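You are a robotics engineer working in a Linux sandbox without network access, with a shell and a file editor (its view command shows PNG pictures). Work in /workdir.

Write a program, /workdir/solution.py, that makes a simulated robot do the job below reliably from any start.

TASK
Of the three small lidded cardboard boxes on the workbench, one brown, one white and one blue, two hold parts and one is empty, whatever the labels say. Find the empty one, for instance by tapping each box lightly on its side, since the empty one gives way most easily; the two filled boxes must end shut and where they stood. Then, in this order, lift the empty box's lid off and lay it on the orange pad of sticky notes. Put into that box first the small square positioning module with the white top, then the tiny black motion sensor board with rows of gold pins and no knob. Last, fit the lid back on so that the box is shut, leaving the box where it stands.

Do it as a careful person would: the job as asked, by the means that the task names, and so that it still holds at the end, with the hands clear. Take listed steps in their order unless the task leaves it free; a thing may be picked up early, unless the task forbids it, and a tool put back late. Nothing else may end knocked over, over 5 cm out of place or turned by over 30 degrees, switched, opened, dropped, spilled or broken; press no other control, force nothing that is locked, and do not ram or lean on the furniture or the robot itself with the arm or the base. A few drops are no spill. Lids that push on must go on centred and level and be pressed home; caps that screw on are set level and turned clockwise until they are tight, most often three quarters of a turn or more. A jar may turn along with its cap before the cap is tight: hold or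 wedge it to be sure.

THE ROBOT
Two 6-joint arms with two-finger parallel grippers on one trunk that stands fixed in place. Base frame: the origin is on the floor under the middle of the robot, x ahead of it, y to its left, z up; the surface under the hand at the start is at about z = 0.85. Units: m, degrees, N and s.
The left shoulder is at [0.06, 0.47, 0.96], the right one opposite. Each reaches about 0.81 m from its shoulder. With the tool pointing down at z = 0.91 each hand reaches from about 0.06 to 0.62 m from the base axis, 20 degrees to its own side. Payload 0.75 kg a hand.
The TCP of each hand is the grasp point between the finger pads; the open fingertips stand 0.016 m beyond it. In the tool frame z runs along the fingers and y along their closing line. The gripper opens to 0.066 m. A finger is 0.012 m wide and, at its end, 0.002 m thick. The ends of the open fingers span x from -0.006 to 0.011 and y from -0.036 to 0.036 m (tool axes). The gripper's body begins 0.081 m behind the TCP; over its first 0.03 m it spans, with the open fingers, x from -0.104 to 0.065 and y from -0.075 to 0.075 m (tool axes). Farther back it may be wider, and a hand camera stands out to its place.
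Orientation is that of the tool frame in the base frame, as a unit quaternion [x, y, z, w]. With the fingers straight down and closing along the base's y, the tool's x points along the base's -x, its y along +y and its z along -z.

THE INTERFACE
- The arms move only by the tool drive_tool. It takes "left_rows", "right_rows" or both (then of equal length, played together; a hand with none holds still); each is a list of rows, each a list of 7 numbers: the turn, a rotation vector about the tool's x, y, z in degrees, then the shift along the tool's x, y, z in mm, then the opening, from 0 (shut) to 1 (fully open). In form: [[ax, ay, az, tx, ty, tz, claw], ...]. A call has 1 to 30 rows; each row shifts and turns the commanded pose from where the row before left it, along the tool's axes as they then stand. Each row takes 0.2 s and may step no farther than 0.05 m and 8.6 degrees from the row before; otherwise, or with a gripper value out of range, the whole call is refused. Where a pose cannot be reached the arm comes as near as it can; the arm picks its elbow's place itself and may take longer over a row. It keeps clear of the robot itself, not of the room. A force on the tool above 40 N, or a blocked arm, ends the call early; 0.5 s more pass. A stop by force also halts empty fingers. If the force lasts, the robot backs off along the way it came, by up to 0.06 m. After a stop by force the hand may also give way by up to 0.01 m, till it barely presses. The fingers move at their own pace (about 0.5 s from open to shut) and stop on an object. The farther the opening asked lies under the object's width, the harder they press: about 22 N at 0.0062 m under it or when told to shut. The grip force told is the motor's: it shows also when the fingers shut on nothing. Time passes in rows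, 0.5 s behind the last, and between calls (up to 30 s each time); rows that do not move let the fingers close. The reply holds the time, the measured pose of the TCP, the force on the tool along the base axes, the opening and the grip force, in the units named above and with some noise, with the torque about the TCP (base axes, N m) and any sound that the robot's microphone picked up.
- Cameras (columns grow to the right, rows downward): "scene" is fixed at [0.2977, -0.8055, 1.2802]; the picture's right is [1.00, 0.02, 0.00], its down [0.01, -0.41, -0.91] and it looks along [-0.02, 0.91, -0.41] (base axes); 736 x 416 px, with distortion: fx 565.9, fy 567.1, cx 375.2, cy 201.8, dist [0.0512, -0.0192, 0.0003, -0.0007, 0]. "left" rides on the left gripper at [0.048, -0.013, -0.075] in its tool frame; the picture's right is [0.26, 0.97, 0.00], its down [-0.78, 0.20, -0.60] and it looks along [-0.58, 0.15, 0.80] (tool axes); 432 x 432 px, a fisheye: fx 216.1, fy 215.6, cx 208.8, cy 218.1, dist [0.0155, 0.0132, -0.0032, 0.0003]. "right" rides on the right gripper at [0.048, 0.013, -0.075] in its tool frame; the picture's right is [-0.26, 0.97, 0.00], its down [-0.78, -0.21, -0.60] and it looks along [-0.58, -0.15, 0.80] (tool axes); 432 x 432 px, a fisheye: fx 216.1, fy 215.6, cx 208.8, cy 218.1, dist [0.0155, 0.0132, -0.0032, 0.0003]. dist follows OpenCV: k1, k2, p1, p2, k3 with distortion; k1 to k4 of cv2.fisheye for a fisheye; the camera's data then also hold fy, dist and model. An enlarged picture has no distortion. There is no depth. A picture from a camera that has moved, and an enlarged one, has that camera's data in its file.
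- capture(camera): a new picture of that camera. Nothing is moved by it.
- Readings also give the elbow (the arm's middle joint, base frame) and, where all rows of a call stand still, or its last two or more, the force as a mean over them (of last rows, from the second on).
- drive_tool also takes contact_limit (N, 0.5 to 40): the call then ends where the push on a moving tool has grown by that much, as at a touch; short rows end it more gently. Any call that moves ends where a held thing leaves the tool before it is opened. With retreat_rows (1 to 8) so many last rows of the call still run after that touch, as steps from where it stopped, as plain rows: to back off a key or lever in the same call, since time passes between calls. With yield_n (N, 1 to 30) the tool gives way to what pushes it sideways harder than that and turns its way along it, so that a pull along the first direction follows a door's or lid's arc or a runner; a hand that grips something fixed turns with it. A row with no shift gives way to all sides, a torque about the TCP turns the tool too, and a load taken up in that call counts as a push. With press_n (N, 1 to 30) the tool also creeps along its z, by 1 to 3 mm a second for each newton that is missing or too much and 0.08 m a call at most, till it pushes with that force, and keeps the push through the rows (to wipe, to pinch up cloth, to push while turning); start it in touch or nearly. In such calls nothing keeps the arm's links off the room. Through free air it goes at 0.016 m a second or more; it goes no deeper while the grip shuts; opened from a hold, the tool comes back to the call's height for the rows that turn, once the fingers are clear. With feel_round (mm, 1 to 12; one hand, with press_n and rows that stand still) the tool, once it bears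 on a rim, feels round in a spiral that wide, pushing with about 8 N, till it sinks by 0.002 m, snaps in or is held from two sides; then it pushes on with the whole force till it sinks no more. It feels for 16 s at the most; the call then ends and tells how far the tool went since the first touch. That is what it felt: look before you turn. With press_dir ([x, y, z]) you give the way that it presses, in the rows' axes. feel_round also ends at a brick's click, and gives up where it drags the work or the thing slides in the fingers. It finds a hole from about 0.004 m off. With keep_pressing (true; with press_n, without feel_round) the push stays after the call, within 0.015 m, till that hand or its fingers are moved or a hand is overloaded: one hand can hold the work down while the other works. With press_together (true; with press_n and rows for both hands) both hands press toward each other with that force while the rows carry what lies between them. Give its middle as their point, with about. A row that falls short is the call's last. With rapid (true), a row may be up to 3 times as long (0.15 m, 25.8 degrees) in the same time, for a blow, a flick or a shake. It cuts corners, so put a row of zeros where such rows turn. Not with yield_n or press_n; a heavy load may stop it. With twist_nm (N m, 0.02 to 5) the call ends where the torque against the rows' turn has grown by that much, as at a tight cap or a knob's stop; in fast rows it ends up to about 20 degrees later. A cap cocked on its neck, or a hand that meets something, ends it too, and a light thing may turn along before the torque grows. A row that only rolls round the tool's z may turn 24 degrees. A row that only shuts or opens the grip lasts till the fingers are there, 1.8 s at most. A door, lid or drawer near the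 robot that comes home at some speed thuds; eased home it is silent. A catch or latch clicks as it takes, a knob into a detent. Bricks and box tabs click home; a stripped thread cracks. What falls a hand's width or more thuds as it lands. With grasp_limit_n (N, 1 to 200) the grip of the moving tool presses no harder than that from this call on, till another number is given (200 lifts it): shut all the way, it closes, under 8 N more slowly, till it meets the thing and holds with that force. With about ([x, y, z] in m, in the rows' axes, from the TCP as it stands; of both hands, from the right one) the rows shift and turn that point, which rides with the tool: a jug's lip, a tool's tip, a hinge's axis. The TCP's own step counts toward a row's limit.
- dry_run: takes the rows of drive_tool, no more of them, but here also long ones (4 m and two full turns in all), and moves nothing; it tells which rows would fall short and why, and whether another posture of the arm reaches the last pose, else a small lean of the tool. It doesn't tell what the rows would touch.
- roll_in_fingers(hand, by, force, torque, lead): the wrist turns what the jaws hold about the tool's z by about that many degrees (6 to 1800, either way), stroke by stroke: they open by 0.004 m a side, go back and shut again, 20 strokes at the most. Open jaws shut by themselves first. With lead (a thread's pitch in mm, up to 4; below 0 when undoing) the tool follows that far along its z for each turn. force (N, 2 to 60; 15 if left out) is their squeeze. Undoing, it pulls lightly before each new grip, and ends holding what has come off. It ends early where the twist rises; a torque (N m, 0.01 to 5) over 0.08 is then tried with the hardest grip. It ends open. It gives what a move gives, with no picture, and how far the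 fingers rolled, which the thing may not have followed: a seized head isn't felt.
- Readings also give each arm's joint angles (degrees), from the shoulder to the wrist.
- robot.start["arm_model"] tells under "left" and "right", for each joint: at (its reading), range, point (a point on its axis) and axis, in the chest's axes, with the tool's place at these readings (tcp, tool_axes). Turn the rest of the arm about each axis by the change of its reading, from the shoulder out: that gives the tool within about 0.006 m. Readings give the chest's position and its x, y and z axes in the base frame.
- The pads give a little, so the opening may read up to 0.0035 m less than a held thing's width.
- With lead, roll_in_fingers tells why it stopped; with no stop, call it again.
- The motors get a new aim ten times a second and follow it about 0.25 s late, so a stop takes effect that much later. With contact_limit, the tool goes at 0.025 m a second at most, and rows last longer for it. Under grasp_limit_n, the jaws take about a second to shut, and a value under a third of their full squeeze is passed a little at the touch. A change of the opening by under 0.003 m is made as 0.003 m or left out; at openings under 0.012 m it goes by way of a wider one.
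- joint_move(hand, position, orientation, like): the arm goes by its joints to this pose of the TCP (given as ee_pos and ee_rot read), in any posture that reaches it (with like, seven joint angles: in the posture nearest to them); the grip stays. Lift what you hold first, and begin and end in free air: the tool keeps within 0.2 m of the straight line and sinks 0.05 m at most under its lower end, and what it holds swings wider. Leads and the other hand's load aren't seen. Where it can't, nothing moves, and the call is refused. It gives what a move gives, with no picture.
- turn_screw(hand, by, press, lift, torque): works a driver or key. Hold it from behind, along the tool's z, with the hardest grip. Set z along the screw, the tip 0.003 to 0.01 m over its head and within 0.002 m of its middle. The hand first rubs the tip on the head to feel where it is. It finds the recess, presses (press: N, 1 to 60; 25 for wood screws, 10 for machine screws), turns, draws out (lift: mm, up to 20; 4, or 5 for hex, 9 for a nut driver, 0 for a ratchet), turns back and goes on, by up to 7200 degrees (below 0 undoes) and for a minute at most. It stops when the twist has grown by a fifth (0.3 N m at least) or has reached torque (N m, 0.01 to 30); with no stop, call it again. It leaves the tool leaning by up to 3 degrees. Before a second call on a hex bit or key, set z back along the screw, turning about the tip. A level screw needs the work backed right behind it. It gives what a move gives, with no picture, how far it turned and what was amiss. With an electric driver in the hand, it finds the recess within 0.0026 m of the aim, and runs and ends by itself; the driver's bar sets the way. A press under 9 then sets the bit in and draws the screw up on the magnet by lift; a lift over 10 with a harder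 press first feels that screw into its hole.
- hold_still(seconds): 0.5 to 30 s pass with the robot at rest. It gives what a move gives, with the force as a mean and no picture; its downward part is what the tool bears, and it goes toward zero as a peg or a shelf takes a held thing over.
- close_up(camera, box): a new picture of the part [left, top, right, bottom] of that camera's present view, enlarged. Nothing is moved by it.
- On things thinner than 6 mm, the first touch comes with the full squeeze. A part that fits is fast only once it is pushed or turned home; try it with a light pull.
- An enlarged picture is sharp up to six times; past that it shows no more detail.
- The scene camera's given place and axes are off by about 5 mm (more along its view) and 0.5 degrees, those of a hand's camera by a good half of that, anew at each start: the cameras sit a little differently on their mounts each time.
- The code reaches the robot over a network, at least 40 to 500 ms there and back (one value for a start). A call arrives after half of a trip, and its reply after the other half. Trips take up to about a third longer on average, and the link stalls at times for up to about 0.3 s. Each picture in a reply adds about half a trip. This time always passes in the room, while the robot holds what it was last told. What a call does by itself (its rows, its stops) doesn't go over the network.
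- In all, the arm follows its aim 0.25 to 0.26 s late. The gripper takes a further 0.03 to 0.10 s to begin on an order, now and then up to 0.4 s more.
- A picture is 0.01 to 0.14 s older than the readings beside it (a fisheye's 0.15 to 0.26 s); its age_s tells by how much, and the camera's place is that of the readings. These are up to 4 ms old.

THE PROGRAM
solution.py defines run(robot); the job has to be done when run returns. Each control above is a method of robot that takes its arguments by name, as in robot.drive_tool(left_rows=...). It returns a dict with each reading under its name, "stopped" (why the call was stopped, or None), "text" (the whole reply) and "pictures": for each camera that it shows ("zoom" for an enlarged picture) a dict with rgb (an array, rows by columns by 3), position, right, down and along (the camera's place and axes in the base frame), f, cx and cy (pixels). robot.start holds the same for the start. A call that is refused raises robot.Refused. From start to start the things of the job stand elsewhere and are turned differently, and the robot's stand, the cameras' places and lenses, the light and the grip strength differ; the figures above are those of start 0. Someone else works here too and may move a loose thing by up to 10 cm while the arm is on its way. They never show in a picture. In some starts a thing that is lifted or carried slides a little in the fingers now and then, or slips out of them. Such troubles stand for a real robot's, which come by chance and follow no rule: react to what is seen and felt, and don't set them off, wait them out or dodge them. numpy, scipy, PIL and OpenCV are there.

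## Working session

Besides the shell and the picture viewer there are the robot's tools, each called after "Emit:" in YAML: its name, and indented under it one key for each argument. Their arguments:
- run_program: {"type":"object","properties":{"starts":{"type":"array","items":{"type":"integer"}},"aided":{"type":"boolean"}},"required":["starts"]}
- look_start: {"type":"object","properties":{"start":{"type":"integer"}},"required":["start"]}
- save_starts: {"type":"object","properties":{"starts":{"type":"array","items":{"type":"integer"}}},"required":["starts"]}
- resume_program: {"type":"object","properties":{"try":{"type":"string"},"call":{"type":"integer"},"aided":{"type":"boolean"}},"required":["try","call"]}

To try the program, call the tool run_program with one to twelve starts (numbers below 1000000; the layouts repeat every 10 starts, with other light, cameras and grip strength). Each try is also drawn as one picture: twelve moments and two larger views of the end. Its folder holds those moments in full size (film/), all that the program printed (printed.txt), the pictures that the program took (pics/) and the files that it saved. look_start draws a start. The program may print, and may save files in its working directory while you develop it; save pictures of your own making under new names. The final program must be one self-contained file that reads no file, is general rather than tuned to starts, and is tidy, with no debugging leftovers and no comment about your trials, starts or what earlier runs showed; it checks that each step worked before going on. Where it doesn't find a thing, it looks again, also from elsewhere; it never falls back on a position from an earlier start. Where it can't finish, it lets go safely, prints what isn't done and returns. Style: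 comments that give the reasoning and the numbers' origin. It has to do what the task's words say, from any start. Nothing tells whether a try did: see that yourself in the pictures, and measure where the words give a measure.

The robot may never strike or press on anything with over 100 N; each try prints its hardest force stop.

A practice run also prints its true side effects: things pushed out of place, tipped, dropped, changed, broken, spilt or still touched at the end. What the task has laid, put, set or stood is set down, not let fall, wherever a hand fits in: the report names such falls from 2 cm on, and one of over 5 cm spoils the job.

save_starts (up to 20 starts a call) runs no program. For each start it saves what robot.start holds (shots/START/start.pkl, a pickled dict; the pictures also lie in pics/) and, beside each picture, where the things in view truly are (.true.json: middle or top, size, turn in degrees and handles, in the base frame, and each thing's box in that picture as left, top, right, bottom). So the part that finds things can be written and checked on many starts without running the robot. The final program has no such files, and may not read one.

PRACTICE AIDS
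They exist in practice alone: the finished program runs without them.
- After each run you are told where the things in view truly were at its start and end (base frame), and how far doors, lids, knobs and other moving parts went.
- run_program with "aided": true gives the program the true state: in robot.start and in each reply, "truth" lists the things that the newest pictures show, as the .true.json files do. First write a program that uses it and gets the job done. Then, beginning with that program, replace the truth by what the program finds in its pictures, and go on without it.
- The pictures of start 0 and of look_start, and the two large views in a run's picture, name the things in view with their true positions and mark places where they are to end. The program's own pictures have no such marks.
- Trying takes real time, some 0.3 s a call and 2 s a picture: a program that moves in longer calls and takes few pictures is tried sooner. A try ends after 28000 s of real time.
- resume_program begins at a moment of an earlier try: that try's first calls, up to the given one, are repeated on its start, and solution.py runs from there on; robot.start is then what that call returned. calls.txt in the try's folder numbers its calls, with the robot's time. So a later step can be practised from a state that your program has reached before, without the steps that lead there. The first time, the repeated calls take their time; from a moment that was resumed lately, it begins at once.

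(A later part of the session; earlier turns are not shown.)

View /workdir/dev/m1.png

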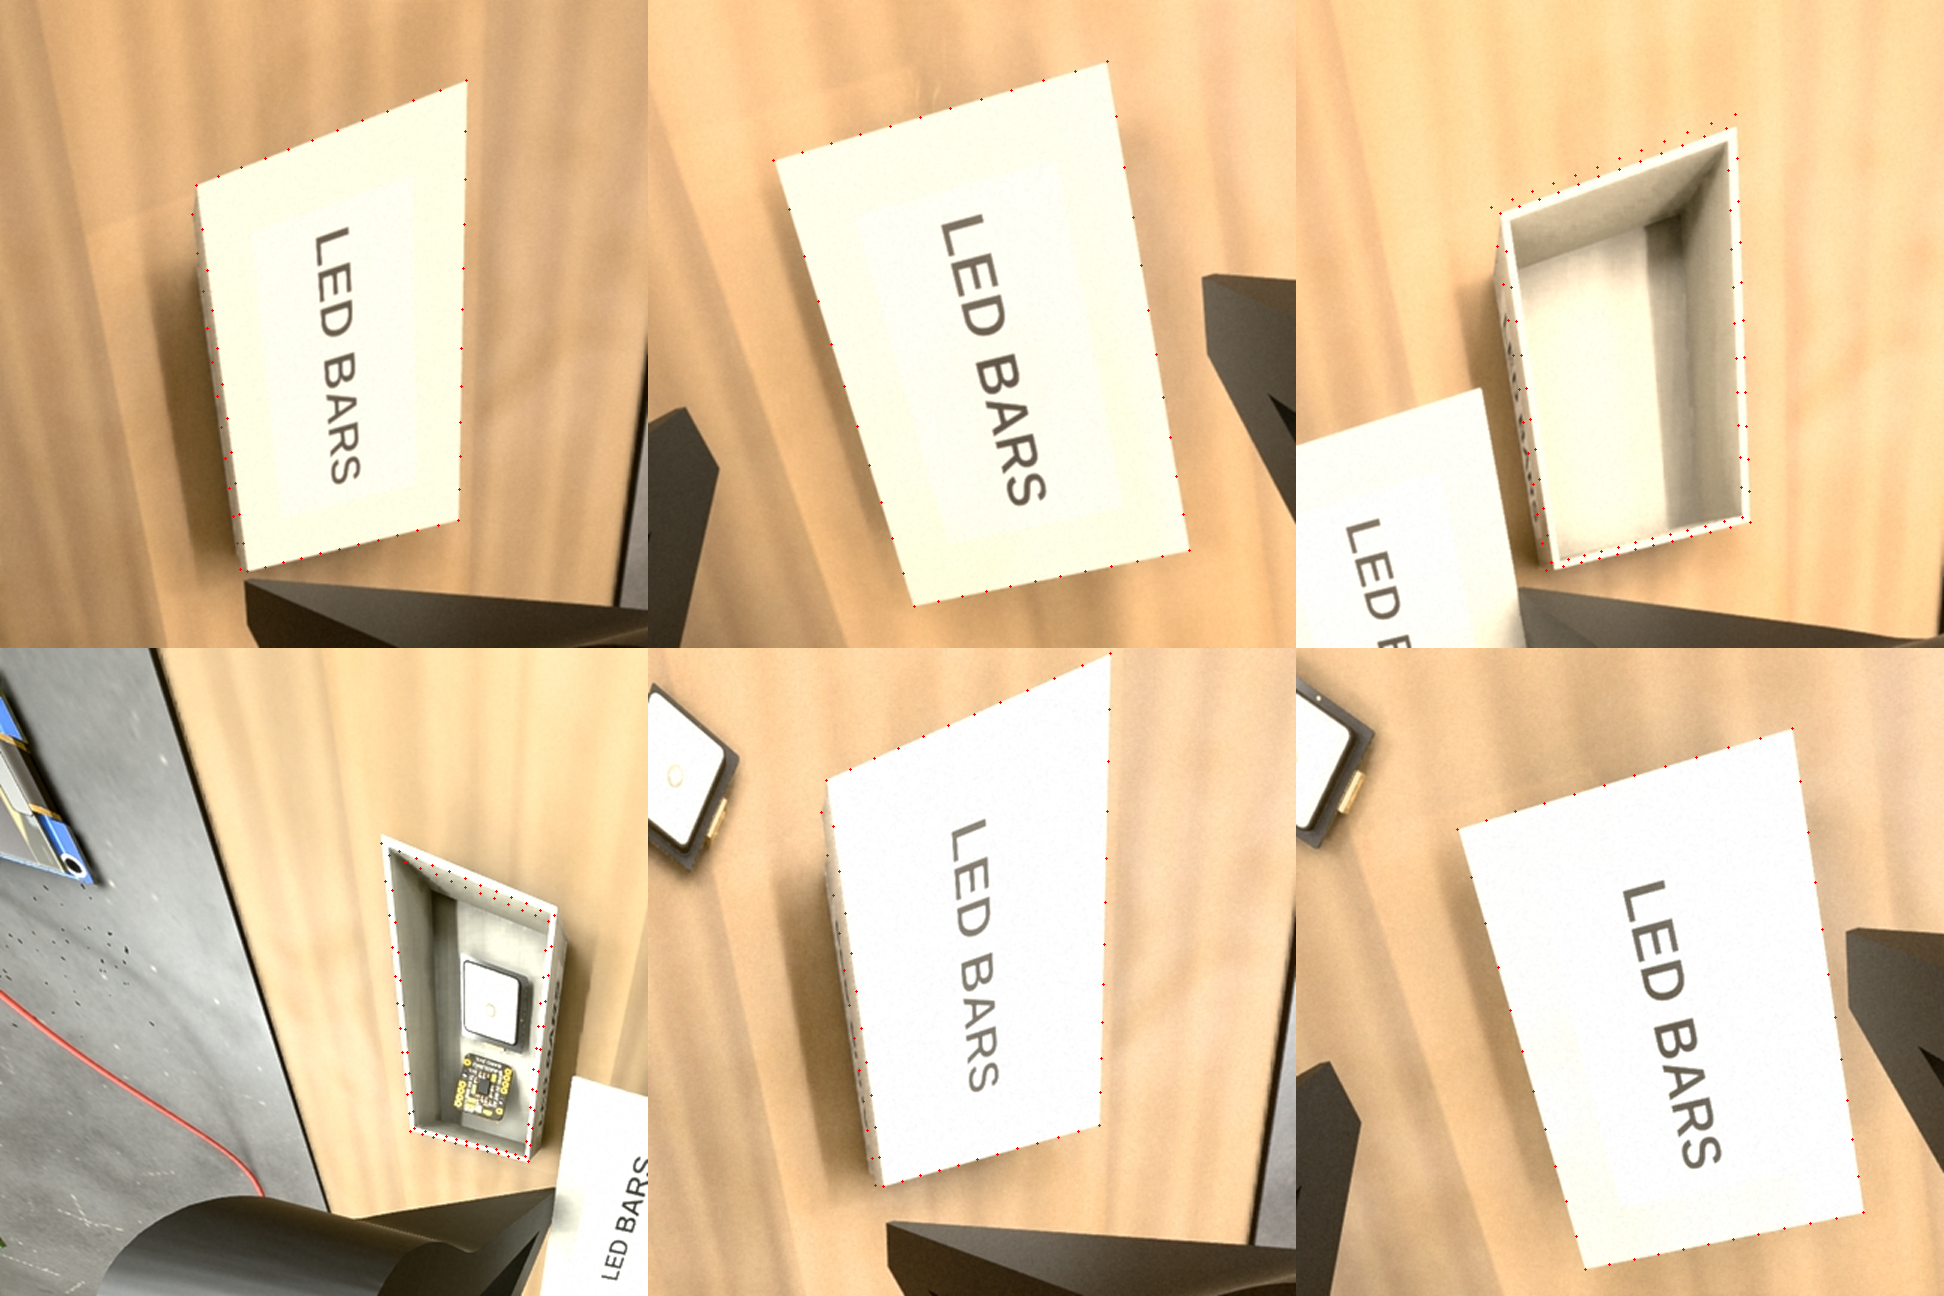

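```bash
cd /workdir; ls; ls dev runs | head -100; wc -l dev/p*.py; cat dev/p0_dev.py dev/p1_geometry.py dev/p2_vision.py
```

```text
dev
pics
runs
shots
solution.py
start0
dev:
L.sh
__pycache__
a1.py
a2.py
a3.py
a4.py
a5.py
a6.py
build.sh
core.py
e_peek.py
ed.py
ex.py
ex2.py
lay.py
lib.py
m1.png
m2.png
mont.py
p0_dev.py
p1_geometry.py
p2_vision.py
p3_arm.py
p4_find.py
p5_job.py
show.py
t1.py
t10.py
t2.py
t3.py
t4.py
t5.py
t6.py
t7.py
t8.py
t9.py
v.py
x.py

runs:
002_start1
003_start3
004_start3
005_start4
006_start4
007_start4
008_start4
009_start0
009_start1
009_start2
009_start3
009_start4
009_start5
009_start6
009_start7
009_start8
009_start9
010_start16
011_start16
012_start16
013_start9
014_start0
014_start1
014_start2
014_start3
014_start4
014_start5
014_start7
014_start8
014_start9
015_start1
015_start4
015_start9
016_start0
017_start1
017_start2
017_start3
018_start1
018_start3
018_start4
018_start5
   23 dev/p0_dev.py
  117 dev/p1_geometry.py
  184 dev/p2_vision.py
  252 dev/p3_arm.py
  256 dev/p4_find.py
  388 dev/p5_job.py
 1220 total
import os, pickle, time as _time
import numpy as np
np.set_printoptions(precision=1, suppress=True, linewidth=200)
_LOG = []
def _fmt(a):
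    if type(a).__name__ == 'Pose': return f'<{a.p*1000} yaw {np.degrees(a.yaw):.1f} tilt {np.degrees(a.R[:2,2])}>'
    if isinstance(a, (float, np.floating)): return f'{a:.2f}'
    return str(a)
def log(*a):
    if 'runs' not in os.getcwd():
        if os.environ.get('LOG'): print(*map(_fmt, a))
        return
    if not _LOG: _LOG.append(open('log.txt', 'w'))
    print(*map(_fmt, a), file=_LOG[0], flush=True)
_KEPT = [0]
def keep(name, v, **k):
    if 'runs' not in os.getcwd(): return
    _KEPT[0] += 1
    d = dict(v.__dict__); d['rgb'] = v.rgb.astype(np.uint8)
    pack = lambda x: ('Pose', x.p, x.R) if type(x).__name__ == 'Pose' else x
    os.makedirs('views', exist_ok=True)
    pickle.dump(({a: pack(b) for a, b in d.items()}, {a: pack(b) for a, b in k.items()}), open(f'views/{_KEPT[0]:03d}_{name.replace(" ", "_")}.pk', 'wb'))
    log('  view', _KEPT[0], name)
import cv2
import numpy as np
from scipy.ndimage import gaussian_filter1d, map_coordinates
from scipy.optimize import least_squares
from scipy.spatial.transform import Rotation

MM = 0.001
DEG = np.pi / 180
UP = np.array([0.0, 0.0, 1.0])

# The things of the job: length, width and height. A thing's pose is that of the middle of its top.
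BENCH = 0.85
BOX = np.array([70, 44, 21.5]) * MM
LID = np.array([74, 48, 8]) * MM
LABEL = np.array([54, 30, 0]) * MM
PAD = np.array([76, 76, 10]) * MM
MODULE = np.array([22, 22, 6]) * MM
MODULE_TOP = np.array([17.6, 17.6, 0]) * MM
SENSOR = np.array([23.5, 18, 13]) * MM
CARD = 1.5 * MM                     # thickness of the boxes' walls and floors
SHUT_TOP = BENCH + BOX[2] + CARD    # top of a lid that is fully on

CARRY = SHUT_TOP + 22 * MM          # of the fingertips: a load clears the boxes, and has not far to fall
LOOK = 28 * MM                      # how far over a grasp the hand takes its last look
RELEASE = 4.5 * MM                  # how much the fingers open inside the box; 3 mm is the least they do


class Trouble(Exception):
    """A step did not work out; the message says what was seen or felt."""


# ---------------------------------------------------------------- geometry

def turn(vector):
    return Rotation.from_rotvec(vector).as_matrix()


def turn_vector(matrix):
    return Rotation.from_matrix(matrix).as_rotvec()


def unit(v):
    return v / np.linalg.norm(v, axis=-1, keepdims=True)


def apart(a, b):
    """Level distance between two points."""
    return np.hypot(a[0] - b[0], a[1] - b[1])


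class Pose:
    """A place p and axes R. Calling it maps points from these axes to the outer ones."""

    def __init__(self, p=(0, 0, 0), R=np.eye(3)):
        self.p, self.R = np.array(p, float), np.array(R, float)

    def __call__(self, points):
        return np.asarray(points) @ self.R.T + self.p

    def __matmul__(self, other):
        return Pose(self(other.p), self.R @ other.R)

    def inverse(self):
        return Pose(-self.R.T @ self.p, self.R.T)

    def moved(self, twist):
        """Shifted by twist[:3] and turned on the spot by the rotation vector twist[3:]."""
        return Pose(self.p + twist[:3], turn(twist[3:]) @ self.R)

    def to(self, other):
        """The twist that moves this pose to the other."""
        return np.r_[other.p - self.p, turn_vector(other.R @ self.R.T)]

    def raised(self, height):
        return Pose(self.p + UP * height, self.R)

    def level_with(self, z):
        return self.raised(z - self.p[2])

    def spun(self, angle):
        return Pose(self.p, self.R @ turn(UP * angle))

    def spun_toward(self, other, period=np.pi):
        """Of the poses that look alike on a symmetric thing, the one turned most like the other."""
        return self.spun(np.round((self.inverse() @ other).yaw / period) * period)

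    @property
    def yaw(self):
        return np.arctan2(self.R[1, 0], self.R[0, 0])

    @property
    def tilt(self):
        return np.arccos(min(1.0, abs(self.R[2, 2])))


def flat(point, yaw, z=None):
    return Pose((point[0], point[1], point[2] if z is None else z), turn(UP * yaw))


def hand(point, heading, lean=0.0):
    """Fingers down at a point, the tool's x (the camera's side) toward the heading, and the
    wrist leaning that way about the closing line."""
    return Pose(point, turn(UP * heading) @ turn([0, lean, 0]) @ np.diag([1, -1, -1]))


def corners(size, z=0.0):
    return np.array([[1, 1, 0], [-1, 1, 0], [-1, -1, 0], [1, -1, 0]]) * size / 2 + UP * z


def block(size):
    return np.r_[corners(size), corners(size, -size[2])]


def sides(size, z=0.0):
    return np.stack([corners(size, z), np.roll(corners(size, z), -1, 0)], 1)


# ---------------------------------------------------------------- measuring in pictures

class View:
    """A picture with the pose of its camera."""

    def __init__(self, picture, pose):
        self.rgb = picture["rgb"].astype(np.float32)
        self.pose = pose
        self.f = np.array([picture["f"], picture.get("fy", picture["f"])])
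        self.c = np.array([picture["cx"], picture["cy"]])
        self.dist = np.array(picture["dist"]) if picture.get("model") == "fisheye" else None
        self.hidden = np.zeros(self.rgb.shape[:2], np.uint8)
        if self.dist is not None:       # a fisheye's picture is black from about 1.1 rad off its axis
            self.hidden = cv2.circle(self.hidden + 1, self.c.astype(int).tolist(), int(1.1 * self.f[0]), 0, -1)

    def project(self, points):
        q = (np.asarray(points) - self.pose.p) @ self.pose.R
        if self.dist is None:
            return q[..., :2] / np.maximum(q[..., 2:], MM) * self.f + self.c
        r = np.hypot(q[..., :1], q[..., 1:2]) + 1e-12
        angle = np.arctan2(r, q[..., 2:])
        return q[..., :2] / r * angle * np.polyval(np.r_[self.dist[::-1], 1], angle ** 2) * self.f + self.c

    def pixel_size(self, point):
        return np.linalg.norm(point - self.pose.p) / self.f[0]

    def sample(self, uv, image=None):
        image = self.rgb if image is None else image
        grid = uv.reshape(-1, uv.shape[-2], 2).astype(np.float32)
        values = cv2.remap(image, grid, None, cv2.INTER_LINEAR, borderMode=cv2.BORDER_REPLICATE)
        return values.reshape(uv.shape[:-1] + image.shape[2:])

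    def hide(self, points):
        """Marks the outline of a convex body, a finger or what it holds, as not to be looked at."""
        hull = cv2.convexHull(np.clip(self.project(points), -9999, 9999).astype(np.int32))
        cv2.fillConvexPoly(self.hidden, hull, 1)
        cv2.polylines(self.hidden, [hull], True, 1, 7)

    def shows(self, uv):
        inside = (uv > 2).all(-1) & (uv < np.array(self.hidden.shape[::-1]) - 3).all(-1)
        index = np.where(inside[..., None], uv, 0).round().astype(int)
        return inside & (self.hidden[index[..., 1], index[..., 0]] == 0)


class Plan:
    """A view redrawn as seen squarely from above the x-y plane of a pose, columns along its x."""

    def __init__(self, view, pose, half, pitch):
        across, down = (np.arange(-n, n + 1) * pitch for n in np.round(np.ones(2) * half / pitch))
        self.local = np.stack(np.meshgrid(across, down), -1)
        self.points = pose.p + self.local @ pose.R[:, :2].T
        uv = view.project(self.points)
        blur = max(0.1, 0.4 * pitch / view.pixel_size(pose.p))    # so that no detail falls between samples
        self.rgb, self.shown = view.sample(uv, cv2.GaussianBlur(view.rgb, (0, 0), blur)), view.shows(uv)


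def onto_height(view, point, height):
    """Where the line of sight through a point is at a given height."""
    sight = point - view.pose.p
    return view.pose.p + sight * (height - view.pose.p[2]) / sight[2]


def peaks(score, spacing, count):
    """The highest places of a map, at least `spacing` pixels apart, as (value, (row, column))."""
    score = np.array(score, np.float32)
    for _ in range(count):
        _, value, _, (column, row) = cv2.minMaxLoc(score)
        yield value, (row, column)
        cv2.circle(score, (column, row), int(spacing), 0, -1)


def find_rectangles(view, centre, radius, size, pitch, slope=(0, 0, 0), count=1):
    """The best places for a rectangle within a radius of a point and at its height, as (score from
    0 to 1, pose). The slope is a rotation vector in the rectangle's axes.

    A side scores by how steadily the colour steps across it, however faint the step, since brown
    card and orange paper differ little from the wood. All four sides have to score, which the
    wood's grain, running one way only, does not."""
    length, width = size[:2] / pitch
    found = []
    for yaw in np.arange(0, 360 if any(slope) else 90 if length == width else 180, 5) * DEG:
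        plane = flat(centre, yaw) @ Pose(R=turn(slope))
        plan = Plan(view, plane, radius + size[:2] / 2 + 3 * pitch, pitch)
        rgb, shown = cv2.GaussianBlur(plan.rgb, (0, 0), 0.8), cv2.erode(plan.shown.astype(np.float32), np.ones((5, 5)))
        score = np.linalg.norm(plan.local, axis=2) < radius
        for axis, across, along in ((1, length, width), (0, width, length)):
            step = np.gradient(rgb, axis=axis)
            # Steps well over the picture's grain, some 3 grey levels, all count alike.
            step *= (shown / (np.linalg.norm(step, axis=2) + 3))[..., None]
            line = np.roll((int(0.45 * along) * 2 + 1, 1), axis).tolist()
            side = np.linalg.norm(cv2.blur(step, line), axis=2) / np.maximum(cv2.blur(shown, line), 0.5)
            score = score * np.roll(side, round(across / 2), axis) * np.roll(side, -round(across / 2), axis)
        found += [(value ** 0.25, Pose(onto_height(view, plan.points[index], centre[2]), plane.R))
                  for value, index in peaks(score, width, count)]
    best = []
    for score, pose in sorted(found, key=lambda entry: -entry[0]):
        if all(apart(pose.p, other.p) > size[1] for _, other in best):
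            best.append((score, pose))
    return best[:count]


def trace_edges(view, edges, reach):
    """Looks for parallel edges up to `reach` pixels from where they are expected, all shifted alike
    so that none is taken for its neighbour. Returns points on them, the pixels where these were
    found, the normals there and the strength of the step (0 where none was found)."""
    count = 24
    points = edges[:, :1] + (edges[:, 1:] - edges[:, :1]) * np.linspace(0.07, 0.93, count)[:, None]
    uv = view.project(points)
    tangent = unit(np.gradient(uv, axis=1))
    normal = tangent[..., ::-1] * [1, -1]
    shown = view.shows(uv)

    # The colour's slope across the edges, in steps of half a pixel.
    half = max(3, int(np.ceil(2 * reach)))
    steps = np.arange(-half - 8, half + 9) / 2
    line = uv[:, :, None] + normal[:, :, None] * steps[:, None]
    profile = sum(view.sample(line + k * tangent[:, :, None]) for k in (-1.2, 0, 1.2)) / 3
    slope = 2 * gaussian_filter1d(profile, 1.8, axis=2, order=1) * (view.shows(line) & shown[..., None])[..., None]

    # The straight line along which the colour steps most, with a slight liking for the nearer.
    ends = np.arange(-half, half + 1, 1 + half // 12)
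    first, last = (grid.ravel() for grid in np.meshgrid(ends, ends))
    index = np.rint(np.linspace(first, last, count, axis=1)).astype(int) + half + 8
    step = slope[:, np.arange(count), index].sum(2) / np.maximum(shown.sum(1), 6)[:, None, None]
    best = (np.sqrt(np.linalg.norm(step, axis=2)).sum(0) * (1 - 0.08 * (first ** 2 + last ** 2) / half ** 2)).argmax()

    # At each point, the peak of that same step, from a parabola through three samples.
    nearby = slope[:, np.arange(count)[:, None], index[best][:, None] + np.arange(-4, 5)]
    response = np.einsum("epsc,ec->eps", nearby, unit(step[:, best] + 1e-6))
    peak = response[..., 1:-1].argmax(2) + 1
    a, b, c = (np.take_along_axis(response, peak[..., None] + k, 2)[..., 0] for k in (-1, 0, 1))
    offset = steps[index[best]] + (peak - 4 + np.clip((a - c) / (2 * (a - 2 * b + c) - 1e-6), -1, 1)) / 2
    strength = np.where((b > 1.5) & (b >= a) & (b >= c), b, 0)
    return points[shown], (uv + normal * offset[..., None])[shown], normal[shown], strength[shown]


def fit_outline(views, outline, pose, doubt=(10 * MM, 6 * DEG), reach=3 * MM):
    """Fits a body's edges to views, starting from a pose that is right to about `reach`.

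    outline(eye, pixel size) gives the edges that show from a place, in groups of parallel ones;
    doubt tells how far the pose may be off in place and in angle. Returns the pose and the share
    of the edges that was found within a pixel of it."""
    start, doubt = pose, np.repeat(doubt, 3)
    for reach in (reach, reach, 0.4 * reach, 0, 0):
        marks = []
        for view in views:
            pixel = view.pixel_size(pose.p)
            groups = outline(pose.inverse()(view.pose.p), pixel)
            groups = groups if reach else [[edge] for group in groups for edge in group]
            traced = [trace_edges(view, pose(np.array(group)), reach / pixel) for group in groups]
            points, uv, normal, strength = (np.concatenate(part) for part in zip(*traced))
            marks.append((view, pose.inverse()(points), uv, normal, strength))
        strength = np.concatenate([mark[4] for mark in marks])
        if (strength > 0).sum() < 20:
            return pose, 0.0

        def misfit(trial):
            return np.concatenate([((v.project(trial(p)) - uv) * n).sum(1) for v, p, uv, n, _ in marks])

        for spread in (4, 2, 1, 0.7, 0.5, 0.5):     # in pixels; points far beyond it hardly count
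            error = misfit(pose)
            slopes = np.array([(misfit(pose.moved(nudge)) - error) / 1e-6 for nudge in 1e-6 * np.eye(6)])
            weighted = slopes * np.minimum(strength / 8, 1) / (1 + (error / spread) ** 2)
            pose = pose.moved(-np.linalg.solve(weighted @ slopes.T + np.diag(doubt ** -2),
                                               weighted @ error + start.to(pose) / doubt ** 2))
    return pose, float(((abs(misfit(pose)) < 1) & (strength > 0)).mean())


OUTWARD = np.array([[0, 1, 0], [-1, 0, 0], [0, -1, 0], [1, 0, 0]])     # of the four sides()


def block_outline(size, inner=None):
    """The edges of a block, and of a rectangle on its top. A side face's upper and lower edge are
    told apart only where the face is over three pixels high."""
    def outline(eye, pixel):
        groups = []
        for k, (top, foot) in enumerate(zip(sides(size), sides(size, -size[2]))):
            height = size[2] * OUTWARD[k] @ unit(eye - top.mean(0)) / pixel
            group = [top, foot] if height > 3 else [(top + foot) / 2] if height > 0 else [top]
            groups.append(group + ([] if inner is None else [sides(inner)[k]]))
        return groups
    return outline
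```

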